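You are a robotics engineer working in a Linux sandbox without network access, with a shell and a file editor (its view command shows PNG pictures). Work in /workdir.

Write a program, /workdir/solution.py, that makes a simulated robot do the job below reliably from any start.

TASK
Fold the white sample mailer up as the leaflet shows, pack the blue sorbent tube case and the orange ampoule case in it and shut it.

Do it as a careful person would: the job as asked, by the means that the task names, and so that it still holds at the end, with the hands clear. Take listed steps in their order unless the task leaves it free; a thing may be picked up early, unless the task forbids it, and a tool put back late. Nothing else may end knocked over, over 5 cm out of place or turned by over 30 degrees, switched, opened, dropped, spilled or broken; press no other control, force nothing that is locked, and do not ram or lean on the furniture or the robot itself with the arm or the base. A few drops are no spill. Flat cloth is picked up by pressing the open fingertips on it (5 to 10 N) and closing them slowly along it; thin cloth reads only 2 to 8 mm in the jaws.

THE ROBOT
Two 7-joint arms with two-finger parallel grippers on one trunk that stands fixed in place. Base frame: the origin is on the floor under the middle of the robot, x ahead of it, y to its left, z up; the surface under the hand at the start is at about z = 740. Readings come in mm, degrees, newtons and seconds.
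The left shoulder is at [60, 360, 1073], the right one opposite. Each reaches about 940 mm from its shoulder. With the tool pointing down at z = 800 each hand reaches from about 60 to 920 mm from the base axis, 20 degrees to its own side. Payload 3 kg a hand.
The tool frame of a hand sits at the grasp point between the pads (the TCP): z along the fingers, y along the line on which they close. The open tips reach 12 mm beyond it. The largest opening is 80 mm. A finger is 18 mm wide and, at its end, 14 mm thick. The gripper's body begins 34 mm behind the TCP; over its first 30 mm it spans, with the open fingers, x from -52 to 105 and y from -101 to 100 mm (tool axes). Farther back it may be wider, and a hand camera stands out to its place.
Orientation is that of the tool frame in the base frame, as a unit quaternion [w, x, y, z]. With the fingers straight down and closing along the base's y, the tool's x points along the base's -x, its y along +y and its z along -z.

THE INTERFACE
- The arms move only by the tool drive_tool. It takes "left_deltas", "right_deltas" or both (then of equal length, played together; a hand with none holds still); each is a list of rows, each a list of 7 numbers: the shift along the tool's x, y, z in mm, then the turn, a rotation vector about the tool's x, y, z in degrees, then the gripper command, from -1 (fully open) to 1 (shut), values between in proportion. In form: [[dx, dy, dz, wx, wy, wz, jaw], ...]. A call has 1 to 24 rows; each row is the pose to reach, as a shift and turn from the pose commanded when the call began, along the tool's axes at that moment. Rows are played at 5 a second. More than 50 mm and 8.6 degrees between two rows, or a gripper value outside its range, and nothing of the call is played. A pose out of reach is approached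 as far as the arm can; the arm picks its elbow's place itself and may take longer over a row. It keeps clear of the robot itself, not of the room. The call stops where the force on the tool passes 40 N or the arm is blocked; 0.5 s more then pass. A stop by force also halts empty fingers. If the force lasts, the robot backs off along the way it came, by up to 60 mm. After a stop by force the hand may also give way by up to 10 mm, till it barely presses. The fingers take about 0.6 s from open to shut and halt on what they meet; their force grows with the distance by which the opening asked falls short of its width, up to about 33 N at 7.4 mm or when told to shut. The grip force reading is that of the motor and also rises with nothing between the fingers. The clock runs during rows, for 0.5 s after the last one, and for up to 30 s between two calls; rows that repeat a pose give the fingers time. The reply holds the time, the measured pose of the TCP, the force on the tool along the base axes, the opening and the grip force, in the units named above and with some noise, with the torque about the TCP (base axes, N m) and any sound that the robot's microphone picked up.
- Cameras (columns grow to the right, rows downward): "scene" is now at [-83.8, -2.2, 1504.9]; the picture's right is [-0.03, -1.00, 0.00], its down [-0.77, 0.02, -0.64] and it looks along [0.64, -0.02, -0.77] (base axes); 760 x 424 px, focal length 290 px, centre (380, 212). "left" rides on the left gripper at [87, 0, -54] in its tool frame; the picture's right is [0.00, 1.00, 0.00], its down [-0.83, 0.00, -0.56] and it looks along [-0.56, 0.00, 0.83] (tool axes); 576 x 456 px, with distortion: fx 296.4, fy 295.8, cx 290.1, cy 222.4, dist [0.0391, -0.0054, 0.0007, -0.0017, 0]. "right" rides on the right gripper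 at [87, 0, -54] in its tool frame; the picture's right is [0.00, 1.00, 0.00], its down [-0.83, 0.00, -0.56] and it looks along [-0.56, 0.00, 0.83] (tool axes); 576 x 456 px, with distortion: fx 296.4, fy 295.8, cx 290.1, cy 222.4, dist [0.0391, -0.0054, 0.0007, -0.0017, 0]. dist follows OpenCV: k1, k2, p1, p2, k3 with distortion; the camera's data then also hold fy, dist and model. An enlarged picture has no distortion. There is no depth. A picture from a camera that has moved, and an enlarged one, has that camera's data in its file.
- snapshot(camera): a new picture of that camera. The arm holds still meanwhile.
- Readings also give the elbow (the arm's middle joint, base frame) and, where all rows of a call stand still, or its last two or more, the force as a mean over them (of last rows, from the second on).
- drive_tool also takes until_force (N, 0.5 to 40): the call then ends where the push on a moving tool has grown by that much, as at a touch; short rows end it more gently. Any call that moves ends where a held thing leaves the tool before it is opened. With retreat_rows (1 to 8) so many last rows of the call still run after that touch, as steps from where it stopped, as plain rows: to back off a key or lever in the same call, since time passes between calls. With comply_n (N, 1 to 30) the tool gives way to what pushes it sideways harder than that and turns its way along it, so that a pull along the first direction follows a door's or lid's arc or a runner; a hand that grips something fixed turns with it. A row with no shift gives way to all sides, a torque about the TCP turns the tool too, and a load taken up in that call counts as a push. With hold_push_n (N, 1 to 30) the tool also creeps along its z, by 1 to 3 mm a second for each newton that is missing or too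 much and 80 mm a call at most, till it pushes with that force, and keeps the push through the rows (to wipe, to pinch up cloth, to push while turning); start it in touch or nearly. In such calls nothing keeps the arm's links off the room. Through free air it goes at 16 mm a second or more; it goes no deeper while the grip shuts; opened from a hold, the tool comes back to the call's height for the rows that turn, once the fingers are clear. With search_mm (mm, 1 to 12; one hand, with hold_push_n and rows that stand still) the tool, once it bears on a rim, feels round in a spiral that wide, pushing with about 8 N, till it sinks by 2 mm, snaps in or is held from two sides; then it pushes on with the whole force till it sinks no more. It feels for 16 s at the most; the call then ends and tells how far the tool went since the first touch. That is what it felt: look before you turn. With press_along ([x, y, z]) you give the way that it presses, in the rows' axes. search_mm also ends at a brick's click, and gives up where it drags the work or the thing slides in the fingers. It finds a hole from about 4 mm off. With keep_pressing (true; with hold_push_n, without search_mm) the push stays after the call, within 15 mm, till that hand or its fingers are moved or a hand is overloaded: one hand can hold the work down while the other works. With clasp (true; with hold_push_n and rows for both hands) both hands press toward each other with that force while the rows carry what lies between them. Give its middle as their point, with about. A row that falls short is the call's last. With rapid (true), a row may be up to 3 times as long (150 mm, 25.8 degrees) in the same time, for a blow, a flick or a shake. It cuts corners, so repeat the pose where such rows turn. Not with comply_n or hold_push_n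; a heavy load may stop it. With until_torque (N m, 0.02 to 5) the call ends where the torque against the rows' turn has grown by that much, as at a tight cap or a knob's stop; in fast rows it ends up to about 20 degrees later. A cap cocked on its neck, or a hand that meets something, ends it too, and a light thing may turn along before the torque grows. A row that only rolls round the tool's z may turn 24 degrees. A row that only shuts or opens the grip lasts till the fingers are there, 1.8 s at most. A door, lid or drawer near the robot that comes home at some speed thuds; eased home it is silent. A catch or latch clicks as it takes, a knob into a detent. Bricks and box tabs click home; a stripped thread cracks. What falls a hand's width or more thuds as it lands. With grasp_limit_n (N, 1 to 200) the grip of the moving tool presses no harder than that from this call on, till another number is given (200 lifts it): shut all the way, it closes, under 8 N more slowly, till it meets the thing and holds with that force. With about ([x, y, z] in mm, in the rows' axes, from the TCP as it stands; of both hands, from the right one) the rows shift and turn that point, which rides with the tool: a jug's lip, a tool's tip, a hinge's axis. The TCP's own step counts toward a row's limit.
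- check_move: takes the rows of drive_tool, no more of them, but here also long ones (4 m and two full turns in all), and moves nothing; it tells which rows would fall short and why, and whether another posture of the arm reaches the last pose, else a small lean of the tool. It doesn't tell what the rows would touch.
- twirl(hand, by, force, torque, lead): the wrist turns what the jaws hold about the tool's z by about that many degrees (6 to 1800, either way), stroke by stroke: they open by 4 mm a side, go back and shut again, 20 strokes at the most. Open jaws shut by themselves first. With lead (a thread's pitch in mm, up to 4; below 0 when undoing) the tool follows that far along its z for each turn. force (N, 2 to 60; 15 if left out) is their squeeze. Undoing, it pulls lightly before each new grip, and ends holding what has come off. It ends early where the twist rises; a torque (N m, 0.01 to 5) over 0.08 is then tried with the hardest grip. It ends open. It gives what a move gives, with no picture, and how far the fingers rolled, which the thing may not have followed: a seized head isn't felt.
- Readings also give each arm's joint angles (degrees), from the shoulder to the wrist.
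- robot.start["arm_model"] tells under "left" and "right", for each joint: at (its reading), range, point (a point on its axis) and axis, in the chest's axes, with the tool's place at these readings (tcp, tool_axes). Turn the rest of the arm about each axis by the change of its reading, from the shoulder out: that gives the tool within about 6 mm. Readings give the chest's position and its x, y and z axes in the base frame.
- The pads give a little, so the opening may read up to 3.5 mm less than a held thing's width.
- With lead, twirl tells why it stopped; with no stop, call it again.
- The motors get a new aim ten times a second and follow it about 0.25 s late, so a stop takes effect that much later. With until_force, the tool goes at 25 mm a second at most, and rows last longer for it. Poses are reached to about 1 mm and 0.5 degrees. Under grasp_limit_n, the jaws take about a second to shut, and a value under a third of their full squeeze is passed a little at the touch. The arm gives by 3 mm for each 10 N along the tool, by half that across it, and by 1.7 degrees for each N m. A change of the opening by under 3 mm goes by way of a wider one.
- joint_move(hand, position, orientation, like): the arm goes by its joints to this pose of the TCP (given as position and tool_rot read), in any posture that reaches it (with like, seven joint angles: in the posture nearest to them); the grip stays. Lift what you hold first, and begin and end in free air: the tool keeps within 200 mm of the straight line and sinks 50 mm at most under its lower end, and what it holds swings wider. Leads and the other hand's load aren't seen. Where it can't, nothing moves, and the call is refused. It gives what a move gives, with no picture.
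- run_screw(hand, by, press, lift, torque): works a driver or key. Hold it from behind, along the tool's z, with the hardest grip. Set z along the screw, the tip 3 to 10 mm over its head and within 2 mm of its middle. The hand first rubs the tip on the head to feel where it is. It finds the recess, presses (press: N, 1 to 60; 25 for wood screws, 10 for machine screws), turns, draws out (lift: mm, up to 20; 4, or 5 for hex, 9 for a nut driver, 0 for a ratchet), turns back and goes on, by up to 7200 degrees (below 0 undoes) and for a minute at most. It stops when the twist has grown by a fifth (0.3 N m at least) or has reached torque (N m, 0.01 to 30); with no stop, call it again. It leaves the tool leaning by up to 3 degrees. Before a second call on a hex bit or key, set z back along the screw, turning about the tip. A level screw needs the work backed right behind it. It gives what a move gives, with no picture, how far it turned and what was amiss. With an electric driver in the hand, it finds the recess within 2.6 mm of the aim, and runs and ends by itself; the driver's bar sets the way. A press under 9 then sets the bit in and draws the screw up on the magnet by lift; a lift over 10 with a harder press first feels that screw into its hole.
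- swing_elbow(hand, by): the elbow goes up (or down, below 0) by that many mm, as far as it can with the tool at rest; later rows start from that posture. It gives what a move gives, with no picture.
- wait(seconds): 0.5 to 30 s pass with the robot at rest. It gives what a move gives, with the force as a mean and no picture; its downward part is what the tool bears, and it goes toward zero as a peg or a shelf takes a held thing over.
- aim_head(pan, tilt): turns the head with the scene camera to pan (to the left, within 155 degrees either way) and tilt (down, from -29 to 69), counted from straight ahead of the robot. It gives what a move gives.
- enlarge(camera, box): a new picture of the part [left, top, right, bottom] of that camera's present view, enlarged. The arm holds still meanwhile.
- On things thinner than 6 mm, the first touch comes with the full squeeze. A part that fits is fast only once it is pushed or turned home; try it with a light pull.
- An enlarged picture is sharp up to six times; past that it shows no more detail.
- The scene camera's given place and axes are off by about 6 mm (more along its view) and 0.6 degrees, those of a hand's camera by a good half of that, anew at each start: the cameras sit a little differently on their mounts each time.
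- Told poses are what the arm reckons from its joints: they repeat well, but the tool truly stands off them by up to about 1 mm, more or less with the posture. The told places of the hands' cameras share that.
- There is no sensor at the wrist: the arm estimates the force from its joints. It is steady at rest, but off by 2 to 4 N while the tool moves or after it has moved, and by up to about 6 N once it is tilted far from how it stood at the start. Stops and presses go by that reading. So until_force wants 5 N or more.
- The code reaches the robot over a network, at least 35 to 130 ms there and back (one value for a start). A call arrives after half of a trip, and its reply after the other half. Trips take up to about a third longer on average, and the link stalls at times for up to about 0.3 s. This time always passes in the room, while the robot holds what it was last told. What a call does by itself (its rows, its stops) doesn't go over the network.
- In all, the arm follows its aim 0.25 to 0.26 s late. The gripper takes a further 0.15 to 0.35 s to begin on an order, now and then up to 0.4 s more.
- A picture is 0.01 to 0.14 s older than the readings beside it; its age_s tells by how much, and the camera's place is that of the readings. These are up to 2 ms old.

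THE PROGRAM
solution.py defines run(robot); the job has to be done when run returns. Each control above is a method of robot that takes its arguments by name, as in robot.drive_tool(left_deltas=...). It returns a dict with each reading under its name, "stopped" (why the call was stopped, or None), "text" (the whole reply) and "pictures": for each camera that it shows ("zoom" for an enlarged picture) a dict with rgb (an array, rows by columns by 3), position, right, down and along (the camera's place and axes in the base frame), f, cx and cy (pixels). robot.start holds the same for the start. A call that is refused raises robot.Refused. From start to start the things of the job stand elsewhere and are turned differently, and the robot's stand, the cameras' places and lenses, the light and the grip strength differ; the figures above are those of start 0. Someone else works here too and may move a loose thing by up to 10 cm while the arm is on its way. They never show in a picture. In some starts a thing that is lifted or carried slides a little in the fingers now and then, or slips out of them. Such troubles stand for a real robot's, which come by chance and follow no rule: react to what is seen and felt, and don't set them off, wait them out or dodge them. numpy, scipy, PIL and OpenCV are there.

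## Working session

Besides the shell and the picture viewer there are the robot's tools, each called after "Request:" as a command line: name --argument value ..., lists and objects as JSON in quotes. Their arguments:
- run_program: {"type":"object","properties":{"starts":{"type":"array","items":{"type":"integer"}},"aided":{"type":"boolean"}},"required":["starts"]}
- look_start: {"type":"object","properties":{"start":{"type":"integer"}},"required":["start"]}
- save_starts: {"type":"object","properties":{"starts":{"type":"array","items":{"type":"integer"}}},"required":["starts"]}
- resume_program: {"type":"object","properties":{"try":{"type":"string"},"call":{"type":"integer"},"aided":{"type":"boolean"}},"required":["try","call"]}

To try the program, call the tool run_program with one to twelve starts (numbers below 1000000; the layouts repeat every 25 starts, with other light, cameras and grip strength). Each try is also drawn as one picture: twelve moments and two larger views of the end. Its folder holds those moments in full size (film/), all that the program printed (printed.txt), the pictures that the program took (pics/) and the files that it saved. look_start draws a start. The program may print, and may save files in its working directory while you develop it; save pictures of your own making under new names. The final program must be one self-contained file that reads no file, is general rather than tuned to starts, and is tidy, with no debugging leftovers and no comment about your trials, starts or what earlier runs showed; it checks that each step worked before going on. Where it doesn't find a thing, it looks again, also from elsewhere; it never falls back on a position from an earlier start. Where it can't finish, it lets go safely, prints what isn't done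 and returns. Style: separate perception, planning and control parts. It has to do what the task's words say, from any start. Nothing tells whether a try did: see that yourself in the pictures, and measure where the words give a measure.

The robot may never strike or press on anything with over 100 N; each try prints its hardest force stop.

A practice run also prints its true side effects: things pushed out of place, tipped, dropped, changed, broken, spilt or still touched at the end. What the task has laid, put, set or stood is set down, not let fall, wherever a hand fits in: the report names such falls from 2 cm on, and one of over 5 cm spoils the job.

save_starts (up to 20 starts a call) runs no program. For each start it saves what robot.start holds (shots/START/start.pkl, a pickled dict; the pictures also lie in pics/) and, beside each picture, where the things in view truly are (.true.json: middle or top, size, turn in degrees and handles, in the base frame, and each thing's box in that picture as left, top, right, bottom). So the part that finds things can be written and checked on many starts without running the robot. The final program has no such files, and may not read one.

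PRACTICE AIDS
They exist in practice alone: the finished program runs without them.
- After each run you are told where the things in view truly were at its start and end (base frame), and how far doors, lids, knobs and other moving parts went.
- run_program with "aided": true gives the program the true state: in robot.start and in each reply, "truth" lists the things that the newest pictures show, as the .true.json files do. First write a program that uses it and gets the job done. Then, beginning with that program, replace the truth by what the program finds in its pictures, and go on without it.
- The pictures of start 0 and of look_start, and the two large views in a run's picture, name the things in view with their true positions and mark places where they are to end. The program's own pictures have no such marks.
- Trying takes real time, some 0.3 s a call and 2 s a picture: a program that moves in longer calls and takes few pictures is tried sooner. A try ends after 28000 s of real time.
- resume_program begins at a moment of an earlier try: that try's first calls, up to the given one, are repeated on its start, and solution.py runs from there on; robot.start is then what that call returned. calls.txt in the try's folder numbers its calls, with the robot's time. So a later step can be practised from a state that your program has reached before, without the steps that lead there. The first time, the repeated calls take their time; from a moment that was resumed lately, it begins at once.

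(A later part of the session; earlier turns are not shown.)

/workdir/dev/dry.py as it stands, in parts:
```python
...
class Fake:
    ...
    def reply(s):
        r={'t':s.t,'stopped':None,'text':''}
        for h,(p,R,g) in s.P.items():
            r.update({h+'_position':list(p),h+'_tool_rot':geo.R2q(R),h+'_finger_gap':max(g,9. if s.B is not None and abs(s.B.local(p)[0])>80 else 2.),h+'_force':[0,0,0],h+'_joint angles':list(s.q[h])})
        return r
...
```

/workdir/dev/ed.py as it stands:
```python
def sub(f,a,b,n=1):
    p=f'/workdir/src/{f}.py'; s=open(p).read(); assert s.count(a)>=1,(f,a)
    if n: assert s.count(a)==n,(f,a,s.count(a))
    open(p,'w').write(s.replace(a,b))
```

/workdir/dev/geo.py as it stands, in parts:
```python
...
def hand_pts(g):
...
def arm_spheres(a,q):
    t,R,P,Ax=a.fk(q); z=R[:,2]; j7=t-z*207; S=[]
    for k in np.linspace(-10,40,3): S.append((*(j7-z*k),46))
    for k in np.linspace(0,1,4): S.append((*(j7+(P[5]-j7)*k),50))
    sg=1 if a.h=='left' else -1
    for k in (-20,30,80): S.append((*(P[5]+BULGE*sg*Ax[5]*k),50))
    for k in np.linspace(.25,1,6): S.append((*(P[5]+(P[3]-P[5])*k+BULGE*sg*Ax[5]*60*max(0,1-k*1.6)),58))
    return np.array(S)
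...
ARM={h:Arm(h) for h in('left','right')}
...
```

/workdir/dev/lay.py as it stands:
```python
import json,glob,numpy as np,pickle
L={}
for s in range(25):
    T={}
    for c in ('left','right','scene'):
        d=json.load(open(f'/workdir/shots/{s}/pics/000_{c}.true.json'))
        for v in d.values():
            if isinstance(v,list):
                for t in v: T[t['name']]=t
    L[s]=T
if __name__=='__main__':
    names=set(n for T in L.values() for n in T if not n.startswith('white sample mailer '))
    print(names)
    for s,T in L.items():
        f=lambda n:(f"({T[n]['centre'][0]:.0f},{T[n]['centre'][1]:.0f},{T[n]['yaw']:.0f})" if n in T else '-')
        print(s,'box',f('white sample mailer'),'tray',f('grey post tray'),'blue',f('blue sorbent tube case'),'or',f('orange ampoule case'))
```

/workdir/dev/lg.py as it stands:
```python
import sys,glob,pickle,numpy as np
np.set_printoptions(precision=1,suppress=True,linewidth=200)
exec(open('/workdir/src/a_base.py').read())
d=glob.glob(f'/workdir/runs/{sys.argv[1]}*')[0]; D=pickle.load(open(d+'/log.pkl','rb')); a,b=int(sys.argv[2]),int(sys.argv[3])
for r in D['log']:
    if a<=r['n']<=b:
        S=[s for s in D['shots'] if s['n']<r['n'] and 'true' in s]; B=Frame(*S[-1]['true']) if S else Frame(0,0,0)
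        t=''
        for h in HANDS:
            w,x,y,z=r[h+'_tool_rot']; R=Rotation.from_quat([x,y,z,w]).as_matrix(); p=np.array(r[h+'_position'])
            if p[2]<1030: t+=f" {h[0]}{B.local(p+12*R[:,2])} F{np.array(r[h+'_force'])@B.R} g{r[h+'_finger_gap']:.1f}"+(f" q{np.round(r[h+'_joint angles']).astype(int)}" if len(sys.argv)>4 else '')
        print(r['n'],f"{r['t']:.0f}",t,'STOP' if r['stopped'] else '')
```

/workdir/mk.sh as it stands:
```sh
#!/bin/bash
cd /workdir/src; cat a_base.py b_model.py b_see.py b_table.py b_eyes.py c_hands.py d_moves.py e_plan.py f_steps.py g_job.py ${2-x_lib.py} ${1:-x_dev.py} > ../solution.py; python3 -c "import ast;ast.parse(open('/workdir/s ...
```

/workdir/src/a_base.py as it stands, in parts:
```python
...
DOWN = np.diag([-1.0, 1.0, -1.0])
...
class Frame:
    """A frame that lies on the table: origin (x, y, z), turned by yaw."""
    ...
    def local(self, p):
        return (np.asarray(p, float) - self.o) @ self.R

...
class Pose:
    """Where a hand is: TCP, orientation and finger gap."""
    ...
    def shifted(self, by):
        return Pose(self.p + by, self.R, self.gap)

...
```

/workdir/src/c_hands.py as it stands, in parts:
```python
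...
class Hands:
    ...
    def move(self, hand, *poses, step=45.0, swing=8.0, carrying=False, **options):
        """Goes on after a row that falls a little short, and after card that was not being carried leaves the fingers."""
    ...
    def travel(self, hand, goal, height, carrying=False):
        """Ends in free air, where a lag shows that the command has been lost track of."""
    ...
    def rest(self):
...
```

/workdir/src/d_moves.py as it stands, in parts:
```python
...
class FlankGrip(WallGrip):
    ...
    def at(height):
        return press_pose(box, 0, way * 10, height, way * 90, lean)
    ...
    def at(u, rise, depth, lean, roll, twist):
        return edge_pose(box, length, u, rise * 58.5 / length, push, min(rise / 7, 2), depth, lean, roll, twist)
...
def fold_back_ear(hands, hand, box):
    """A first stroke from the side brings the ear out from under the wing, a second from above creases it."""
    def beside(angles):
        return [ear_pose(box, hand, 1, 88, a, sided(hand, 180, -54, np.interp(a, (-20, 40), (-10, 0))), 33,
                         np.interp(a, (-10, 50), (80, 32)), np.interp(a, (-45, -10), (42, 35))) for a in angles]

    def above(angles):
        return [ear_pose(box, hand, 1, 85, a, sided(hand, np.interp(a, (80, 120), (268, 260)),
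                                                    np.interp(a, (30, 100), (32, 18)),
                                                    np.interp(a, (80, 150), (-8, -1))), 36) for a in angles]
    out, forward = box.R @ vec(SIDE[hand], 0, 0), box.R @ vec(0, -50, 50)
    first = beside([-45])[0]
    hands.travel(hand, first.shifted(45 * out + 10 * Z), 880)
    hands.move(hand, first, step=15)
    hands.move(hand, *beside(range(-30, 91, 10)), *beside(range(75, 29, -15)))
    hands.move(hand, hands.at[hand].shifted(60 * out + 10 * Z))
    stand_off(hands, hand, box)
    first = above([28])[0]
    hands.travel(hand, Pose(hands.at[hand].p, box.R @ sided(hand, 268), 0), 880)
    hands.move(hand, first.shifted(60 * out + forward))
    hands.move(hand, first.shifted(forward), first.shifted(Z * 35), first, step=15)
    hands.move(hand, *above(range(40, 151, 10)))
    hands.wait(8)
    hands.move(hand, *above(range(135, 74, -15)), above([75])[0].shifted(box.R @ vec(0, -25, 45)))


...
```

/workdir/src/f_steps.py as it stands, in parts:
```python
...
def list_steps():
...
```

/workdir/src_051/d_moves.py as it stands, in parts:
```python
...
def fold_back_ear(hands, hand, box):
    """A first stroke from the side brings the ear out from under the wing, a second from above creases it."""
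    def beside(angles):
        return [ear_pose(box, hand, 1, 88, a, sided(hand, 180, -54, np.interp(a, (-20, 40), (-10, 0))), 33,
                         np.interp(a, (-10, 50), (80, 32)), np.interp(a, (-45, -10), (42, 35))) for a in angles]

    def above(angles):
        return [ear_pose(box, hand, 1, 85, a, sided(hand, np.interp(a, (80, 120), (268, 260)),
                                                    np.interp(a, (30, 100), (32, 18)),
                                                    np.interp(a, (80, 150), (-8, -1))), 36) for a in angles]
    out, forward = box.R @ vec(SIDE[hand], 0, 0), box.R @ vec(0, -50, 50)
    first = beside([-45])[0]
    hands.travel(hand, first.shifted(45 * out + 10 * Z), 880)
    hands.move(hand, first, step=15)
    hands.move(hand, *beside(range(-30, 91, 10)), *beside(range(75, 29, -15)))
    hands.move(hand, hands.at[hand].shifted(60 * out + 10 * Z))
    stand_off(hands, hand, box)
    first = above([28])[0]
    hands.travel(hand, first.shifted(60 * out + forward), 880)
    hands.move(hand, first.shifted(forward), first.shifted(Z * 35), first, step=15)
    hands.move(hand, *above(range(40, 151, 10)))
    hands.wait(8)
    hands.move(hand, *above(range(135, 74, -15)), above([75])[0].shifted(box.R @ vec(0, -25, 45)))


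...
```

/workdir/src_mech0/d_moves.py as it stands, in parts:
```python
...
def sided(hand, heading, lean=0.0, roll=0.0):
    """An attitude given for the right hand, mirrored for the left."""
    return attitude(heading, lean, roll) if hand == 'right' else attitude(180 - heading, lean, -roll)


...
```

```bash
cd /workdir && python3 dev/pl.py 2>&1 | cut -c1-330; cat dev/dry.py; sed -n 1,80p dev/geo.py
```

```text
0.21099019050598145
0 edge 350 [ 546. -134.  -93.] |0r>(620,-180,-190) c0 s0 |2l>(600,-180,-90) c0 s0
1 edge 405 [ 599. -113.  -38.] |0r>(620,-180,-190) c0 s0 |2l>(600,-180,-90) c0 s0
2 edge 510 [ 743. -148.  135.] |0r>(720,-80,180) c0 s0 |2l>(600,-180,270) c0 s0
3 edge 360 [ 459. -218.  -77.] |0r>(620,-180,-190) c0 s0 |2l>(600,-180,-90) c0 s0
4 edge 400 [ 624. -329.  -76.] |0r>(620,-180,-190) c0 s0 |2l>(600,-220,-125) c0 s0 |2l>(580,-200,-90) c0 s0
5 edge 415 [ 583. -155. -101.] |0r>(611,-217,-130) c0 s0 |0r>(640,-160,-190) c0 s0 |2l>(600,-180,-90) c0 s0
6 edge 460 [ 611. -169.  -94.] |0r>(645,-256,-117) c4 s0 |0r>(660,-140,-180) c0 s0 |2l>(580,-220,-90) c0 s0
7 edge 510 [ 647. -219. -127.] |0r>(700,-120,-180) c0 s0 [1:4 e0 l1] |2r>(710,-220,-135) c0 s0 |2r>(600,-200,-90) c0 s0
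8 edge 370 [ 468. -181.  -79.] |0r>(544,-240,-134) c0 s0 |0r>(620,-180,-190) c0 s0 |2l>(610,-240,-140) c0 s0 |2r>(600,-240,-90) c0 s0 |9l>(580,-140,-90) c0 s0
9 edge 470 [ 589. -195. -106.] |0r>(700,-235,-187) c0 s0 |0r>(680,-140,-180) c0 s0 |2r>(600,-240,-90) c0 s0 |9l>(580,-140,-90) c0 s0
10 edge 420 [ 654. -156.  167.] [1:1  r1] |2l>(600,-180,270) c0 s0
11 edge 425 [ 608. -311. -167.] |0r>(580,-300,-180) c0 s0 |1r>(640,-200,-170) c0 s0 |2r>(562,-434,-89) c0 s0 |2r>(520,-360,-80) c0 s0 |5r>(540,-340,-70) c0 s0 [5:1  l1] |6l>(600,-260,-90) c0 s1 |9l>(520,-260,-90) c0 s0
12 edge 350 [ 565. -275.  -46.] |0r>(620,-180,-190) c0 s0 |2r>(620,-240,-90) c0 s0 |6l>(600,-160,-90) c0 s0
13 edge 410 [ 537. -208. -105.] |0r>(620,-180,-190) c0 s0 |2l>(600,-180,-90) c0 s0
14 edge 360 [ 552. -309. -110.] |0r>(620,-180,-190) c0 s0 |2l>(580,-220,-90) c0 s0
15 edge 410 [ 525. -219.  -87.] |0r>(620,-180,-190) c0 s0 |2l>(580,-220,-90) c0 s0
16 edge 360 [ 607. -187.  161.] |0r>(620,-180,170) c0 s0 |2r>(600,-260,270) c0 s0 |7l>(600,-160,270) c0 s0
17 edge 460 [765. -27.  90.] |0r>(784,-128,84) c0 s0 |0r>(660,-140,180) c0 s0 |2l>(600,-180,270) c0 s0
18 edge 400 [ 619. -254.  -34.] |0r>(620,-180,-190) c0 s0 |2l>(600,-180,-90) c0 s0
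19 edge 450 [ 693. -111.  126.] |0r>(663,-227,180) c0 s0 |0r>(660,-140,169) c0 s0 |2l>(600,-180,270) c0 s0
20 edge 415 [ 624. -288. -122.] |0r>(640,-180,-190) c0 s0 |2l>(570,-260,-125) c0 s0 |2l>(560,-220,-90) c0 s0
21 edge 405 [ 697. -268.  148.] |0r>(620,-180,170) c0 s0 |2l>(580,-200,270) c0 s0
22 edge 355 [ 621. -141. -175.] |0r>(620,-180,-190) c0 s0 |2l>(580,-240,-125) c0 s0 |2r>(600,-240,-90) c0 s0 |9l>(580,-160,-90) c0 s0
23 edge 365 [501. -98. -86.] |0r>(620,-180,-190) c0 s0 |2l>(600,-180,-90) c0 s0
24 edge 420 [ 602. -186.  -57.] |0r>(591,-203,-108) c0 s0 |0r>(640,-160,-190) c0 s0 |2l>(600,-200,-90) c0 s0
23.527552604675293
import sys; sys.path.insert(0,'/workdir/dev')
import geo, numpy as np
from scipy.spatial.transform import Rotation as Rot
class Fake:
    class Refused(Exception): pass
    def __init__(s,start=None,verbose=True):
        S=start or geo.S0; s.q={h:np.array(S[h+'_joint angles'],float) for h in('left','right')}
        s.P={h:(np.array(S[h+'_position'],float),geo.q2R(S[h+'_tool_rot']),80.) for h in s.q}
        s.B=None; s.t=0; s.calls=0; s.row=0; s.start=s.reply(); s.worst={}; s.ang=None; s.skip=(); s.obst=[]
    def reply(s):
        r={'t':s.t,'stopped':None,'text':''}
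        for h,(p,R,g) in s.P.items():
            r.update({h+'_position':list(p),h+'_tool_rot':geo.R2q(R),h+'_finger_gap':max(g,9. if s.B is not None and abs(s.B.local(p)[0])>80 else 2.),h+'_force':[0,0,0],h+'_joint angles':list(s.q[h])})
        return r
    def rec(s,k,v,info=''):
        if k not in s.worst or v<s.worst[k][0]: s.worst[k]=(v,f'{info} #{s.calls}.{s.row}')
    def wait(s,seconds): s.t+=seconds; return s.reply()
    def drive_tool(s,**kw):
        D={h:kw[h+'_deltas'] for h in s.q if h+'_deltas' in kw}; P0=dict(s.P); n=len(next(iter(D.values()))); assert n<=24
        s.calls+=1
        for i in range(n):
            s.row=i
            for h,d in D.items():
                d=np.array(d[i]); p0,R0,_=P0[h]; p=p0+R0@d[:3]; R=R0@Rot.from_rotvec(d[3:6],degrees=True).as_matrix()
                assert np.linalg.norm(p-s.P[h][0])<=50.01 and np.degrees(Rot.from_matrix(s.P[h][1].T@R).magnitude())<=8.61,'row too long'
                s.P[h]=(p,R,40*(1-d[6])); a=geo.ARM[h]
                q,e,_=a.ik(p,R,s.q[h],it=9)
                if e>1: q,e,_=a.ik(p,R,q,it=30)
                s.q[h]=q; m=np.minimum(q-a.lim[:,0],a.lim[:,1]-q); m[3]=min(m[3],q[3]-24)
                s.rec(h[0]+':joint',m.min() if e<1 else -e,f'q{m.argmin()+1} {np.round(q).astype(int)}')
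            s.check(D)
        s.t+=n*.2+.7; return s.reply()
    def check(s,D):
        near=np.linalg.norm(s.P['left'][0]-s.P['right'][0])<330
        o=geo.check(s.P if near else {h:s.P[h] for h in D},s.B,None,s.q if near else None)
        if not near:
            S={h:geo.arm_spheres(geo.ARM[h],q) for h,q in s.q.items()}; a,b=S['left'],S['right']
            o['arms']=((np.linalg.norm(a[:,None,:3]-b[None,:,:3],axis=2)-a[:,3:]-b[:,3]).min(),'')
        for k,v in o.items(): s.rec(k,v[0],v[1])
        if s.ang is not None:
            for h in D:
                if s.P[h][0][2]>1005: continue
                S=geo.arm_spheres(geo.ARM[h],s.q[h])
                for n,(Rr,t) in geo.panels(s.ang).items():
                    if n in('T','L','lw','rw'): s.rec(h[0]+':armcard',(np.linalg.norm(((geo.PP[n][::4]@Rr.T+t)@s.B.R.T+s.B.o)[:,None]-S[None,:,:3],axis=2)-S[:,3]).min(),n)
                    if n in s.skip: continue
                    d,k,_=geo.sdf((geo.PP[n]@Rr.T+t)@s.B.R.T+s.B.o,*s.P[h],'upper'); s.rec(h[0]+':card',d-1.4,k+'-'+n)
    def flush(s,tag):
        lim={'joint':12,'table':5,'armtable':15,'card':4,'hands':15,'arms':20,'armcard':15}
        t=' '.join(f'{k}={v[0]:.0f}({v[1]})' for k,v in s.worst.items() if v[0]<lim[k.split(':')[-1]])
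        if t: print(f'{tag} #{s.calls} t={s.t:.0f}',t)
        s.worst={}
def load():
    G={}; exec(open('/workdir/solution.py').read(),G)
    class Dry(G['Hands']):
        known={}
        def see(s,box): return box
        def note(s,tag,box,look=False,cam=None): s.robot.flush(tag)
    G['Dev']=Dry; G['Spy']=lambda r:r; return G
if __name__=='__main__':
    G=load(); r=Fake(); G['job'](G['Dev'](r)); r.flush('end'); print(r.t)
import sys,warnings; sys.path.insert(0,'/workdir/dev'); warnings.simplefilter('ignore')
from arm import *
from PIL import Image,ImageDraw
def mirror(o,su=1,sv=1): return [(u*su,v*sv) for u,v in o]
def rect(u0,u1,v0,v1): return [(u0,v0),(u1,v0),(u1,v1),(u0,v1)]
EAR=[(90,110.5),(115,109),(139.5,95),(139.5,61),(135.5,57),(90,57)]
PAN={'base':(None,(0,0),(1,0),rect(-93.2,93.2,-54,54)),
 'F':('base',(0,-54),(0,-1),rect(-90,90,-112.5,-54)),'B':('base',(0,54),(0,1),rect(-90,90,54,113)),
 'L':('B',(0,113),(0,1),rect(-82.3,82.3,113,217.7)),'T':('L',(0,217.7),(0,1),[(-77.5,217.7),(77.5,217.7),(77.5,250),(71,263),(56,269.5),(-56,269.5),(-71,263),(-77.5,250)])}
for s,n in((-1,'l'),(1,'r')):
    PAN[n+'fe']=('F',(90*s,0),(s,0),mirror(EAR,s,-1)); PAN[n+'be']=('B',(90*s,0),(s,0),mirror(EAR,s))
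    PAN[n+'o']=('base',(93.2*s,0),(s,0),mirror(rect(93.2,152.3,-55.5,55.5),s)); PAN[n+'t']=(n+'o',(152.3*s,0),(s,0),mirror(rect(152.3,159.2,-51.7,51.7),s))
    PAN[n+'i']=(n+'t',(159.2*s,0),(s,0),mirror([(159.2,-51.7),(216,-48.5),(219,-39),(219,39),(216,48.5),(159.2,51.7)],s))
    PAN[n+'w']=('L',(82.3*s,0),(s,0),mirror([(82.3,115),(100,122),(118,137),(132,159),(132,193),(82.3,210)],s))
def panels(ang):
    T={}
    for n,(par,h,d,o) in PAN.items():
        R,t=T[par] if par else (np.eye(3),np.zeros(3))
        r=rot(np.cross(A(*d,0),Z),ang.get(n,0)); h=A(*h,1.4); T[n]=(R@r,t+R@(h-r@h))
    return T
def grid_in(o,d=5):
    o=np.array(o,np.float32); u,v=np.meshgrid(np.arange(o[:,0].min(),o[:,0].max(),d),np.arange(o[:,1].min(),o[:,1].max(),d))
    P=[p for p in np.c_[u.ravel(),v.ravel()] if cv2.pointPolygonTest(o,(float(p[0]),float(p[1])),False)>0]
    for a,b in zip(o,np.roll(o,-1,0)): P+=list(np.linspace(a,b,int(np.linalg.norm(b-a)/3)+2))
    P=np.array(P); return np.c_[P,np.full(len(P),1.4)]
PP={n:grid_in(v[3]) for n,v in PAN.items()}
def hand_boxes(g):
    B={'body':(-20,20,-102,102,46,112),'top':(-32,32,-45,45,85,125),'block':(-52,-20,-17,17,56,95),'cam':(76,112,-14,14,61,94),'stalk':(20,85,-7,7,80,112),'l7':(-44,44,-44,44,115,170),'knob':(-22,22,-100,100,112,160)}
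    for s,n in((1,'+'),(-1,'-')):
        for k,(w,x,h0,h1) in enumerate(((14,8.9,0,14),(19,9.5,14,26),(26,10.5,26,46))):
            y=sorted((s*g/2,s*(g/2+w))); B[f'f{n}{k}']=(-x,x,*y,h0,h1)
    return {n:(A(b[0]+b[1],b[2]+b[3],24-b[4]-b[5])/2,A(b[1]-b[0],b[3]-b[2],b[5]-b[4])/2) for n,b in B.items()}
def sdf(P,p,R,g,fingers=True):
    Q=(P-p)@R; best=(1e9,None,0)
    for n,(c,e) in hand_boxes(g).items():
        if n[0]=='f' and (not fingers or (fingers=='upper' and n[2]!='2')): continue
        if n=='l7': q=np.c_[np.hypot(Q[:,0],Q[:,1])-44,np.abs(Q[:,2]-c[2])-e[2]]
        else: q=np.abs(Q-c)-e
        d=np.linalg.norm(np.maximum(q,0),axis=1)+np.minimum(q.max(1),0); i=d.argmin()
        if d[i]<best[0]: best=(d[i],n,i)
    return best
_hp={}
def hand_pts(g):
    g=round(g/4)*4
    if g not in _hp:
        P=[];N=[]
        for n,(c,e) in hand_boxes(g).items():
            if n=='l7': q=np.array([(44*cosd(a),44*sind(a),z) for a in range(0,360,15) for z in(-e[2],0,e[2])])
            else:
                q=np.stack(np.meshgrid(*[np.linspace(-x,x,max(2,int(x/5)+1)) for x in e]),-1).reshape(-1,3); q=q[(np.abs(np.abs(q)-e)<1e-6).sum(1)>=2]
            P.append(c+q); N+=[n]*len(q)
        _hp[g]=np.vstack(P),N
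    return _hp[g]
def arm_spheres(a,q):
    t,R,P,Ax=a.fk(q); z=R[:,2]; j7=t-z*207; S=[]
    for k in np.linspace(-10,40,3): S.append((*(j7-z*k),46))
    for k in np.linspace(0,1,4): S.append((*(j7+(P[5]-j7)*k),50))
    sg=1 if a.h=='left' else -1
    for k in (-20,30,80): S.append((*(P[5]+BULGE*sg*Ax[5]*k),50))
    for k in np.linspace(.25,1,6): S.append((*(P[5]+(P[3]-P[5])*k+BULGE*sg*Ax[5]*60*max(0,1-k*1.6)),58))
    return np.array(S)
BULGE=-1
def check(poses,B,ang=None,qs=None,fingers='upper'):
    """poses: {hand:(p,R,gap)} world. returns dict of clearances"""
    out={}
    W={h:(hand_pts(g)[0]@R.T+p,hand_pts(g)[1]) for h,(p,R,g) in poses.items()}
    for h,(p,R,g) in poses.items():
        P,N=W[h]; m=np.array([n[0]!='f' for n in N]); i=np.where(m,P[:,2],1e9).argmin(); out[h[0]+':table']=(P[i,2]-740,N[i])
        if ang is not None:
            best=(1e9,)
            for n,(Rr,t) in panels(ang).items():
                d,k,_=sdf((PP[n]@Rr.T+t)@B.R.T+B.o,p,R,g,fingers)
                if d-1.4<best[0]: best=(d-1.4,k+'-'+n)
            out[h[0]+':card']=best
    if len(poses)==2:
        d1,n1,i1=sdf(W['left'][0],*poses['right']); d2,n2,i2=sdf(W['right'][0],*poses['left'])
        out['hands']=min((d1,W['left'][1][i1]+'/'+n1),(d2,n2+'/'+W['right'][1][i2]))
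    if qs:
        S={h:arm_spheres(ARM[h],q) for h,q in qs.items()}
        for h in S: out[h[0]+':armtable']=((S[h][:,2]-S[h][:,3]).min()-740,'')
```

```bash
cd /workdir && ls runs/054_start61 runs/054_start61/film; ls shots/11 shots/11/pics; cat dev/lay.py
```

```text
runs/054_start61:
calls.txt
film
film.png
log.pkl
notes.txt
pics
printed.txt
solution.py

runs/054_start61/film:
00_0s.png
01_21s.png
02_57s.png
03_81s.png
04_122s.png
05_157s.png
06_233s.png
07_298s.png
08_434s.png
09_542s.png
10_710s.png
11_749s.png
shots/11:
pics
start.pkl

shots/11/pics:
000_left.json
000_left.png
000_left.true.json
000_right.json
000_right.png
000_right.true.json
000_scene.json
000_scene.png
000_scene.true.json
import json,glob,numpy as np,pickle
L={}
for s in range(25):
    T={}
    for c in ('left','right','scene'):
        d=json.load(open(f'/workdir/shots/{s}/pics/000_{c}.true.json'))
        for v in d.values():
            if isinstance(v,list):
                for t in v: T[t['name']]=t
    L[s]=T
if __name__=='__main__':
    names=set(n for T in L.values() for n in T if not n.startswith('white sample mailer '))
    print(names)
    for s,T in L.items():
        f=lambda n:(f"({T[n]['centre'][0]:.0f},{T[n]['centre'][1]:.0f},{T[n]['yaw']:.0f})" if n in T else '-')
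        print(s,'box',f('white sample mailer'),'tray',f('grey post tray'),'blue',f('blue sorbent tube case'),'or',f('orange ampoule case'))
```

View /workdir/runs/054_start61/film.png

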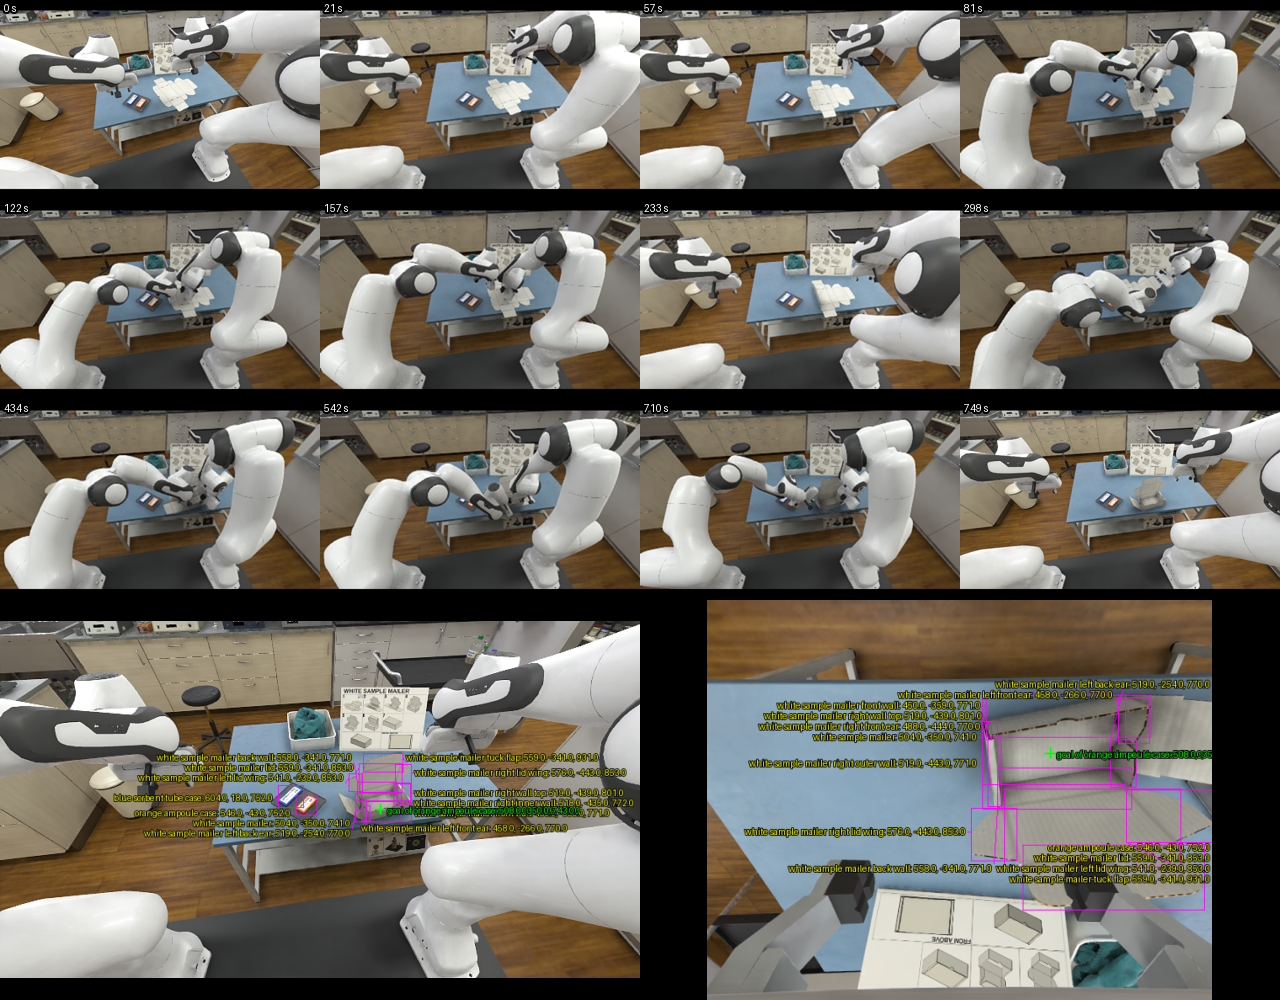

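```bash
cd /workdir && python3 dev/lay.py; cat dev/bm.py; python3 dev/lg.py 054_start61 340 358 q; python3 dev/lg.py 054_start61 43 48 q
```

```text
{'grey post tray', 'white sample mailer', 'orange ampoule case', 'blue sorbent tube case'}
0 box (546,-134,-93) tray (617,242,52) blue (584,268,52) or (650,215,52)
1 box (599,-113,-38) tray - blue (733,247,61) or (807,207,61)
2 box (743,-148,135) tray (814,172,-109) blue (854,158,-109) or (774,186,-109)
3 box (459,-218,-77) tray (659,171,58) blue (623,193,58) or (695,149,58)
4 box (624,-329,-76) tray (736,143,-60) blue (772,163,-60) or (699,122,-60)
5 box (583,-155,-101) tray (647,203,-141) blue (673,170,-141) or (621,236,-141)
6 box (611,-169,-94) tray (614,146,-2) blue (616,188,-2) or (613,104,-2)
7 box (647,-219,-127) tray (812,106,-101) blue (854,98,-101) or (771,114,-101)
8 box (468,-181,-79) tray (626,123,-132) blue (657,95,-132) or (595,152,-132)
9 box (589,-195,-106) tray (602,108,-73) blue (642,120,-73) or (561,96,-73)
10 box (654,-156,167) tray - blue (716,184,71) or (796,157,71)
11 box (608,-311,-167) tray (575,-12,-43) blue (604,18,-43) or (546,-43,-43)
12 box (565,-275,-46) tray (532,117,150) blue (511,80,150) or (552,153,150)
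13 box (537,-208,-105) tray (794,176,-98) blue (835,170,-98) or (752,182,-98)
14 box (552,-309,-110) tray - blue (606,127,73) or (687,103,73)
15 box (525,-219,-87) tray (673,113,-98) blue (715,107,-98) or (631,119,-98)
16 box (607,-187,161) tray (646,86,-83) blue (688,91,-83) or (604,81,-83)
17 box (765,-27,90) tray (615,252,-8) blue (621,294,-8) or (609,211,-8)
18 box (619,-254,-34) tray (720,191,-34) blue (744,225,-34) or (696,156,-34)
19 box (693,-111,126) tray (632,190,166) blue (621,149,166) or (642,230,166)
20 box (624,-288,-122) tray (676,112,48) blue (645,140,48) or (707,84,48)
21 box (697,-268,148) tray (769,86,-114) blue (807,69,-114) or (730,103,-114)
22 box (621,-141,-175) tray (664,109,173) blue (659,68,173) or (669,151,173)
23 box (501,-98,-86) tray (512,236,-80) blue (554,243,-80) or (471,229,-80)
24 box (602,-186,-57) tray (663,170,152) blue (643,133,152) or (683,207,152)
# bm.py RUN_startN:n ... bench maps
exec(open('/workdir/dev/ld.py').read())
ims=[]
for a in sys.argv[1:]:
    run,n=a.split(':'); D=load(run); view(D,D['shots'][1]); D['cams']['scene'].offset=D['offset']; b=Bench()
    S=D['shots']; first=[s for s in S if s['tag']][1]
    for i,s in enumerate(S):
        if s['tag'] and s['n']<=int(n) and 'angles' in S[i-1] and 'angles' not in s and s['pic']['f']==first['pic']['f']:
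            v=view(D,s); T=s['truth']; F=lambda t:Frame(*t['centre'][:2],t['yaw'])
            cases=[F(t) for k,t in first['truth'].items() if k.startswith(('blue','orange'))]
            b.update(v,Shape(S[i-1]['angles']),Frame(*S[i-1]['found']),cases); last=(v,T)
    v,T=last; px=v.pixels(b.spots); im=np.stack([sample(v.rgb[...,k],px) for k in range(3)],-1)
    o=im.copy(); o[b.maps['tray']<0]=(0,255,0); o[b.maps['tall']<0]=(255,0,0); o[np.abs(b.maps['edge']+15)<6]=(255,255,0)
    t=[F(t) for k,t in T.items() if k.startswith('grey')][0]; sz=[t_['size'] for k,t_ in T.items() if k.startswith('grey')][0]
    c=t.world(np.c_[np.array(oblong(-sz[0]/2,sz[0]/2,-sz[1]/2,sz[1]/2)),np.zeros(4)]); print(a,'tray corners',c[:,:2].round().tolist(),'room at corners',[round(float(b.room('tray',q[None],np.zeros(3)))) for q in c])
    ims.append(cv2.resize(np.uint8(np.hstack([im[::-1,::-1],o[::-1,::-1]])),None,fx=1.8,fy=1.8,interpolation=cv2.INTER_NEAREST))
Image.fromarray(np.vstack(ims)).save('/workdir/v.png')
340 697  l[-235.3   -6.4  148.7] F[ 0.7 -3.2 -2.5] g0.0 q[ 14  32  44 112 -56  55 -64] r[ 59.4 -54.5  34.2] F[-4.1 -2.   5.1] g2.6 q[  31   25  -43  143   64   49 -166] 
341 701  l[-246.3   -3.4   39.8] F[-2.4 -1.2 -1.8] g0.0 q[ -14   68   51  107 -145   -1 -112] r[ 59.4 -54.4  34.1] F[-5.1 -2.5  6.7] g2.6 q[  31   26  -43  143   64   49 -166] 
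342 703  l[-246.4   -3.6   39.9] F[-1.6 -0.8 -2.2] g0.0 q[ -14   68   50  107 -144   -1 -112] r[ 65.9 -52.3  64.3] F[-3.1 -1.2 -0.7] g2.6 q[  29   25  -46  138   56   62 -161] 
343 704  l[-203.5   -2.2   27.3] F[-1.5  0.  -2.9] g0.0 q[  -6   70   48   99 -141   -2 -112] r[ 65.7 -52.   64.1] F[-2.4  0.2 -0.1] g2.6 q[  29   25  -46  138   56   62 -161] 
344 705  l[-203.4   -2.5   27.2] F[-0.4 -0.5 -4.1] g0.0 q[  -6   70   48   99 -141   -2 -112] r[ 58.9 -54.5  34.3] F[-1.3  0.6  5.2] g2.6 q[  31   26  -43  143   65   49 -167] 
345 710  l[-154.7   -2.2   83. ] F[-0.3  1.5 -3. ] g0.0 q[   8   60   40   89 -146  -10 -180] r[ 59.5 -54.6  34.2] F[-1.9 -1.   5. ] g2.6 q[  31   26  -43  143   65   49 -167] 
346 712  l[-113.4   -1.7   98.2] F[-2.5  0.7 -2.3] g0.0 q[  41   59    8   61 -153  -33 -147] r[ 59.6 -54.7  34.3] F[-0.7 -1.1  5.6] g2.6 q[  31   25  -43  143   65   49 -167] 
347 712  l[-111.5   -2.    97.3] F[-2.   0.  -4.1] g0.0 q[  39   60   14   60 -164  -33 -139] r[ 59.5 -54.6  34.2] F[-1.  -1.6  7. ] g2.6 q[  31   25  -43  143   65   49 -167] 
348 714  l[-111.6   -2.    97.5] F[-1.8 -0.3 -3.6] g30.0 q[  39   60   14   60 -164  -32 -139] r[ 59.5 -54.6  34.2] F[ 0.4 -0.6  5.1] g2.6 q[  31   25  -43  143   65   49 -167] 
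349 716  l[-128.8   -2.5  121.7] F[-1.1  0.2 -3. ] g30.0 q[  38   54   11   68 -157  -32 -145] r[ 59.1 -54.5  34.2] F[-0.8 -2.   7.8] g2.6 q[  31   25  -43  143   65   49 -167] 
350 718  l[-128.6   -2.4  121.6] F[-1.   1.1 -2.9] g30.0 q[  38   54   11   68 -157  -32 -145] r[ 59.3 -54.5  34.2] F[-0.5 -1.2  1.5] g29.7 q[  31   25  -43  143   65   49 -167] 
351 720  l[-128.6   -2.3  121.5] F[-0.2  0.7 -2.9] g30.0 q[  38   54   11   68 -157  -32 -145] r[ 72.6 -55.5  59.5] F[-1.3 -2.3 -1.3] g29.7 q[  32   21  -46  144   59   50 -163] 
352 721  l[-130.1   -3.5  155.3] F[-1.9  0.1 -1.6] g30.0 q[  36   51   16   69 -164  -33 -139] r[ 72.7 -55.6  59.4] F[-0.7 -2.1 -0.4] g29.7 q[  32   21  -46  144   59   50 -163] 
353 725  l[-130.1   -3.4  154.9] F[ 0.4 -0.8 -3.4] g30.0 q[  36   51   16   69 -164  -33 -139] 
354 727  l[-130.5   -4.3  166.5] F[-0.2 -2.1 -3. ] g79.9 q[  37   49   15   69 -163  -33 -138] 
355 727  l[-132.4   -5.2  177.5] F[ 0.4 -1.  -3. ] g79.9 q[  36   47   16   71 -163  -32 -139] 
356 728  l[-133.2   -5.9  187.4] F[ 0.1 -2.1 -2.8] g79.9 q[  36   46   16   71 -163  -33 -138] 
357 733  
358 734  
43 71  r[-0.2  1.2 15.1] F[ 1.6 -1.4 -0.9] g79.9 q[   1   31    3  126   42   28 -126] 
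44 74  r[0.  0.7 6.8] F[10.4 -3.1 24.9] g79.9 q[   0   32    4  126   42   28 -127] 
46 79  l[   4.3 -144.2  151.4] F[ 1.6 -0.7 -2.1] g39.9 q[ 30  45  20  79 -16  59 -30] r[-0.2  0.7  6.8] F[10.1 -3.9 25.6] g79.9 q[   0   32    4  126   42   28 -127] 
47 81  l[   4.3 -143.2  150.6] F[ 1.8 -0.7 -2.5] g39.9 q[ 30  45  20  79 -16  59 -30] r[-0.3  0.7  6.8] F[10.  -4.  25.9] g79.9 q[   0   32    4  126   42   28 -127] 
48 82  l[   4.5 -143.4  181.1] F[-0.1 -0.9 -3.3] g39.9 q[ 30  43  20  78 -16  62 -31] r[-0.3  0.8  6.8] F[ 9.1 -3.8 24.8] g79.9 q[   0   32    4  126   42   28 -127] 
```

```bash
cd /workdir && cp -r src src_054 && cat dev/ed.py dev/arm.py && python3 - <<'E'
exec(open('/workdir/dev/ed.py').read())
sub('d_moves.py',"""    hands.travel(hand, Pose(hands.at[hand].p, box.R @ sided(hand, 268), 0), 880)
    hands.move(hand, first.shifted(60 * out + forward))
""","""    hands.travel(hand, first.shifted(60 * out + forward), 880)
""")
E
nproc; sed -n 80,100p dev/geo.py; for d in runs/043_start11 runs/046_start11; do echo $d; grep -h "shift\|t=" $d/printed.txt $d/notes.txt 2>/dev/null | cut -c1-150; done
```

```text
def sub(f,a,b,n=1):
    p=f'/workdir/src/{f}.py'; s=open(p).read(); assert s.count(a)>=1,(f,a)
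    if n: assert s.count(a)==n,(f,a,s.count(a))
    open(p,'w').write(s.replace(a,b))
import pickle,sys
exec(open('/workdir/dev/lib.py').read())
S0=pickle.load(open('/workdir/shots/0/start.pkl','rb'))
class Arm:
    def __init__(s,h,S=S0):
        m=S['arm_model'][h]; s.h=h; s.at=A(*m['at']); s.lim=np.array(m['range']); s.pt=np.array(m['point'])+S['chest position']; s.ax=np.array([unit(a) for a in m['axis']])
        s.tcp=np.array(m['tcp'])+S['chest position']; s.R=np.array(m['tool_axes']).T
    def fk(s,q):
        R=np.eye(3); t=np.zeros(3); P=[];Ax=[]
        for p,a,d in zip(s.pt,s.ax,np.radians(q-s.at)):
            P.append(R@p+t); Ax.append(R@a)
            r=cv2.Rodrigues(a*d)[0]; t=t+R@(p-r@p); R=R@r
        return R@s.tcp+t,R@s.R,np.array(P),np.array(Ax)
    def ik(s,p,R,q,it=60,w=0.02):
        q=np.array(q,float); mid=s.lim.mean(1); span=s.lim[:,1]-s.lim[:,0]
        for i in range(it):
            t,Rt,P,Ax=s.fk(q); e=np.r_[(p-t)/300,cv2.Rodrigues(R@Rt.T)[0].ravel()]
            Jm=np.r_[np.cross(Ax,t-P).T/300,Ax.T]
            Ji=Jm.T@np.linalg.inv(Jm@Jm.T+1e-4*np.eye(6))
            x=(q-mid)/span*2
            gq=np.sign(x)*np.maximum(np.abs(x)-0.8,0)*2; gq[2]+=np.radians(q[2])*0.5
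            dq=Ji@e-(np.eye(7)-Ji@Jm)@gq*(i<it-4)
            dq*=min(1,0.3/np.abs(dq).max())
            q=np.clip(q+np.degrees(dq),s.lim[:,0]+2,s.lim[:,1]-2)
        t,Rt,P,Ax=s.fk(q)
        return q,np.linalg.norm(p-t)+3*np.degrees(np.linalg.norm(cv2.Rodrigues(R@Rt.T)[0])),P
if __name__=='__main__':
    a=Arm('right')
    for y in (-100,-200,-300):
      for x in (350,500):
        q=a.at
        for al in (120,90,60,30,0):
            c=A(x,y,741); d=A(-np.cos(np.radians(al)),0,np.sin(np.radians(al)))
            R=frame(-d,np.cross(-d,-Y)); p=c+d*45
            q,e,P=a.ik(p,R,q); 
            if al in(120,0): print(x,y,al,R[:,0],q,round(e,1),'elbow',P[3],'wrist',P[5])
2
        for h in S: out[h[0]+':armtable']=((S[h][:,2]-S[h][:,3]).min()-740,'')
        if len(S)==2:
            a,b=S['left'],S['right']; d=(np.linalg.norm(a[:,None,:3]-b[None,:,:3],axis=2)-a[:,3:]-b[:,3]).min()
            for h,o in(('left','right'),('right','left')):
                d=min(d,(np.linalg.norm(S[h][:,None,:3]-W[o][0][None,::3],axis=2)-S[h][:,3:]).min())
            out['arms']=(d,'')
    return out
ARM={h:Arm(h) for h in('left','right')}
def solve(h,p,R,q=None):
    a=ARM[h]; best=None
    seeds=[q] if q is not None else [a.at+A(0,0,0,0,0,0,d) for d in(0,80,-90,-170)]
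    for s in seeds:
        qq,e,P=a.ik(p,R,s,it=25 if q is not None else 50)
        m=min((qq-a.lim[:,0])[[0,1,2,4,5,6]].min(),(a.lim[:,1]-qq).min(),qq[3]-24)
        sc=m-e*10-abs(qq[2])*.1
        if best is None or sc>best[0]: best=(sc,qq,e,m)
    return best[1:]
def report(tag,poses,B,ang=None,qs=None):
    qs=qs if qs is not None else {}; s=''
    for h,(p,R,g) in poses.items():
        qs[h],e,m=solve(h,p,R,qs.get(h)); s+=f" {h[0]}q{np.round(qs[h]).astype(int)}"+(f' ERR{e:.0f}' if e>1 else '')
runs/043_start11
runs/046_start11
[17] shift right [ 608. -311. -167.] [ 600. -280. -180.] 2.0Traceback (most recent call last):
  File "<stdin>", line 2, in <module>
  File "<string>", line 2, in sub
FileNotFoundError: [Errno 2] No such file or directory: '/workdir/src/d_moves.py.py'
```

```bash
cd /workdir && python3 - <<'E'
exec(open('/workdir/dev/ed.py').read())
sub('d_moves',"""    hands.travel(hand, Pose(hands.at[hand].p, box.R @ sided(hand, 268), 0), 880)
    hands.move(hand, first.shifted(60 * out + forward))
""","""    hands.travel(hand, first.shifted(60 * out + forward), 880)
""")
E
cat > dev/one.py <<'E'
# one.py STEP x y yaw : dry run of a step at a station, printing joints per call
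import sys; sys.path.insert(0,'/workdir/dev')
import dry,geo
from pl import *
class F2(dry.Fake):
    loud=False
    def joint_move(s,hand,position,orientation,like):
        s.q[hand]=geo.ARM[hand].ik(np.array(position),DOWN,like)[0]; return s.reply()
    def drive_tool(s,**kw):
        r=super().drive_tool(**kw)
        if s.loud and s.B is not None: print(s.calls,*[f"{h[0]}{s.B.local(s.P[h][0]+12*s.P[h][1][:,2])} q{np.round(s.q[h]).astype(int)}" for h in s.q if h+'_deltas' in kw])
        return r
class H2(Hands):
    def lag(s,h): return np.full(3,np.nan)
    def expect(s,*a): pass
    def expect_click(s,*a): pass
    def _note(s,r): s.reply=r; s.clicks+=1
STEPS=list_steps()
def one(k,place,loud=False):
    r=F2(); H=H2(r); H.rest(); r.worst={}; r.B=Frame(*place); r.loud=loud
    STEPS[k].act(H,r.B,lambda:None); return r
if __name__=='__main__':
    r=one(int(sys.argv[1]),list(map(float,sys.argv[2:5])),True); print(r.worst)
E
python3 dev/one.py 5 500 -340 -80 | cut -c1-600; python3 dev/lg.py 054_start61 328 341 q; python3 dev/one.py 0 586 -306 -178 | cut -c1-700 | (head -6; tail -1);  python3 dev/lg.py 046_start11 0 400 | wc -l; head -40 runs/046_start11/printed.txt | cut -c1-150
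```

```text
3 r[ 60.  -55.2  94.4] q[ -15    8    0  147   39   42 -148]
4 r[ 60.  -55.2  34.4] q[ -13   18    0  145   47   36 -156]
5 r[ 60.  -55.2  34.4] q[ -13   18    0  145   47   36 -156]
6 r[ 60.  -55.2  32.4] q[ -13   18    0  145   47   36 -157]
7 l[-171.   -24.   100.9] q[ 60  33  -3 107 -30  35  91]
8 l[-91.   23.5  57.7] q[ 57  52   0  80 -27  43  86]
9 l[-91.   14.4  47.5] q[ 58  53  -1  81 -27  42  87]
10 l[-91.   -4.  100.9] q[ 59  46   0  85 -26  45  87]
11 l[-200.   -15.9  128.7] q[ 57  27  -2 113 -31  35  90]
12 l[-233.9   -3.7  148.8] q[ 54  23   0 115 -31  43 -76]
13 l[-245.   -0.   40.] q[ -17   69   52  110 -140    2 -119]
14 r[ 67.4 -52.5  63.6] q[ -18   17    0  140   40   50 -151]
15 l[-202.   -0.   27.] q[  -8   71   49  101 -139    0 -115]
16 r[ 60.  -55.2  32.4] q[ -14   18    0  145   47   36 -157]
17 l[-153.1    0.    83.1] q[   8   59   40   92 -141   -9 -185]
18 l[-106.1   -0.    98.5] q[  48   60   -5   60 -140  -31 -151]
19 l[-71.7   0.   84.6] q[  71   80  -71   46  -84  -31 -150]
20 l[-92.    0.   75.5] q[  65   85  -68   28 -100  -31 -133]
21 l[-73.4   0.   57.2] q[  75   86  -71   43  -90  -31 -145]
22 l[-74.5   0.   22. ] q[  79   89  -93   47  -84  -31 -142]
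23 l[-85.5   0.   19. ] q[  79   90  -91   47  -85  -31 -142]
24 l[-90.   0.  19.] q[  73   94  -92   32  -98  -31 -124]
25 l[-90.   0.   8.] q[  79   95  -84   45  -87  -31 -142]
26 l[-90.   0.   8.] q[  79   95  -85   46  -87  -31 -142]
27 l[-90.   0.  22.] q[  79   95  -85   45  -87  -31 -142]
28 l[-90.   0.  82.] q[  77   90  -72   38  -94  -31 -142]
29 l[-200.  -20.  128.] q[  51   83  -28    8 -155  -31 -118]
30 r[ 60.  -55.2  33.9] q[ -13   18    0  145   47   36 -156]
31 r[ 60.  -55.2  33.9] q[ -13   18    0  145   47   36 -156]
32 r[ 60.  -55.2  93.9] q[ -14    8    0  147   39   42 -149]
{'r:joint': (np.float64(18.073301144325228), 'q4 [-15 -27  -2 156  12  45 -68] #3.6'), 'r:table': (np.float64(35.393631518890516), 'cam #6.0'), 'arms': (np.float64(10.352795704166844), ' #8.5'), 'l:joint': (np.float64(-428.507311285364), 'q6 [  71   76  -77   33 -105  -31 -134] #29.2'), 'l:table': (np.float64(25.827783031271565), 'block #15.3'), 'hands': (np.float64(23.74815171976725), 'body/block #22.7'), 'l:armtable': (np.float64(41.904941900459676), ' #15.3'), 'r:armtable': (np.float64(172.48788289294134), ' #7.12')}
329 673  r[ 60.  -54.8  94.7] F[-3.  -1.8 -0.2] g38.0 q[  38   13  -52  146   51   49 -156] 
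331 676  r[ 59.8 -55.4  34.4] F[-1.7 -1.6 -0.4] g38.0 q[  31   26  -43  143   64   50 -166] 
332 678  r[ 59.8 -55.4  34.6] F[-3.7 -0.8 -0.4] g2.6 q[  31   25  -43  143   64   49 -166] 
333 679  r[ 59.8 -55.2  34.4] F[-4.5 -2.   4.5] g2.6 q[  31   26  -43  143   64   49 -166] 
335 683  l[-173.   -25.4  101. ] F[-0.2 -2.2 -3.5] g0.0 q[ 44  34  13 106 -42  39  97] r[ 59.1 -54.7  34.4] F[-3.5 -1.5  5.5] g2.6 q[  31   25  -43  143   64   49 -166] 
336 686  l[-93.3  23.   57.7] F[-0.7 -2.  -2.3] g0.0 q[ 47  54  12  79 -40  46  91] r[ 59.2 -54.8  34.4] F[-1.6  0.2  4.3] g2.6 q[  31   25  -43  143   64   49 -166] 
337 688  l[-92.5  13.7  50.2] F[-0.4 -0.6  0.7] g0.0 q[ 48  54  12  79 -40  45  92] r[ 59.2 -54.8  34.4] F[-2.  -0.7  5.1] g2.6 q[  31   25  -43  143   64   49 -166] 
338 690  l[-92.8  -4.9 100.4] F[-0.9  1.  -2.9] g0.0 q[ 47  48  14  83 -40  48  92] r[ 59.2 -54.7  34.4] F[-2.1 -2.3  7. ] g2.6 q[  31   25  -43  143   64   49 -166] 
339 692  l[-201.2  -18.5  128.8] F[ 0.5 -1.4 -2.7] g0.0 q[ 42  28  14 112 -41  38  95] r[ 59.3 -54.6  34.4] F[-3.6 -2.   6.9] g2.6 q[  31   25  -43  143   64   49 -166] 
340 697  l[-235.3   -6.4  148.7] F[ 0.7 -3.2 -2.5] g0.0 q[ 14  32  44 112 -56  55 -64] r[ 59.4 -54.5  34.2] F[-4.1 -2.   5.1] g2.6 q[  31   25  -43  143   64   49 -166] 
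341 701  l[-246.3   -3.4   39.8] F[-2.4 -1.2 -1.8] g0.0 q[ -14   68   51  107 -145   -1 -112] r[ 59.4 -54.4  34.1] F[-5.1 -2.5  6.7] g2.6 q[  31   26  -43  143   64   49 -166] 
3 r[-0.   1.6 63. ] q[   2   24    1  129   38   33 -123]
4 r[-0.   1.6 15. ] q[   3   31    0  126   43   30 -128]
5 r[-0.   1.6 -3.5] q[   3   34    0  125   46   28 -130]
6 l[   0.5 -131.2   12. ] q[ 46  60   0  71   0  49 -39]
7 l[   0.5 -131.2    0. ] q[ 46  61   0  70   0  48 -39]
8 l[   0.5 -120.2    0. ] q[ 46  63   0  67   0  50 -39]
49
front wall: the left arm was stopped: stopped in row 2 (right hand): the force on the tool passed its limit at 40 N (the readings are from after the s
front wall: the left arm was stopped: out of reach
front wall: the right arm was stopped: stopped in row 5 (right hand): the force on the tool passed its limit at 48 N (the readings are from after the 
TROUBLE the front wall is not done
real 197
```

```bash
cd /workdir && cat > dev/mapst.py <<'E'
# mapst.py STEP : feasibility over stations
import sys; sys.path.insert(0,'/workdir/dev')
from one import *
import one as O
def check(s,D):
    for h in D:
        s.rec(h[0]+':q5',130-abs(s.q[h][4]))
    if s.row%2==0 and all(s.P[h][0][2]<1000 for h in s.q):
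        S={h:geo.arm_spheres(geo.ARM[h],q) for h,q in s.q.items()}; a,b=S['left'],S['right']
        d=(np.linalg.norm(a[:,None,:3]-b[None,:,:3],axis=2)-a[:,3:]-b[:,3]).min()
        for h,o in(('left','right'),('right','left')):
            p,R,g=s.P[o]; W=geo.hand_pts(g)[0][::6]@R.T+p
            d=min(d,(np.linalg.norm(S[h][:,None,:3]-W[None],axis=2)-S[h][:,3:]).min())
        s.rec('arms',d)
F2.check=check
def ev(k,place):
    try: r=one(k,place)
    except Exception as e: return (-99,-99,-99,-99,-99)
    return tuple(r.worst.get(n,(99,))[0] for n in('l:joint','r:joint','arms','l:q5','r:q5'))
if __name__=='__main__':
    k=int(sys.argv[1]); t=time.time(); out={}
    yaws=range(-220,-159,15) if k<2 else range(-120,-69,12)
    for yaw in yaws:
        for x in (520,570,620,670):
            for y in (-140,-200,-260,-320,-380):
                out[x,y,yaw]=ev(k,(x,y,yaw))
    pickle.dump(out,open(f'/workdir/dev/map{k}.pkl','wb')); print(time.time()-t)
E
python3 - <<'E'
import sys,time; sys.path.insert(0,'/workdir/dev')
from mapst import *
for k,p in((0,(586,-306,-178)),(0,(620,-180,-190)),(0,(680,-140,-180)),(5,(500,-340,-80)),(5,(600,-200,-90)),(5,(620,-240,-90))):
    t=time.time(); print(k,p,np.round(ev(k,p)),time.time()-t)
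E
```

```text
0 (586, -306, -178) [ 21.  24.  -9. 103.  84.] 0.3567526340484619
0 (620, -180, -190) [ 21.  24. -32.  98.  79.] 0.33211445808410645
0 (680, -140, -180) [ 21.  24. -24.  99.  92.] 0.30880308151245117
5 (500, -340, -80) [-429.   18.   15.  -25.   83.] 0.783414363861084
5 (600, -200, -90) [21. 24. 13. 44. 68.] 0.43956923484802246
5 (620, -240, -90) [21. 24. 13. 46. 73.] 0.43878746032714844
```

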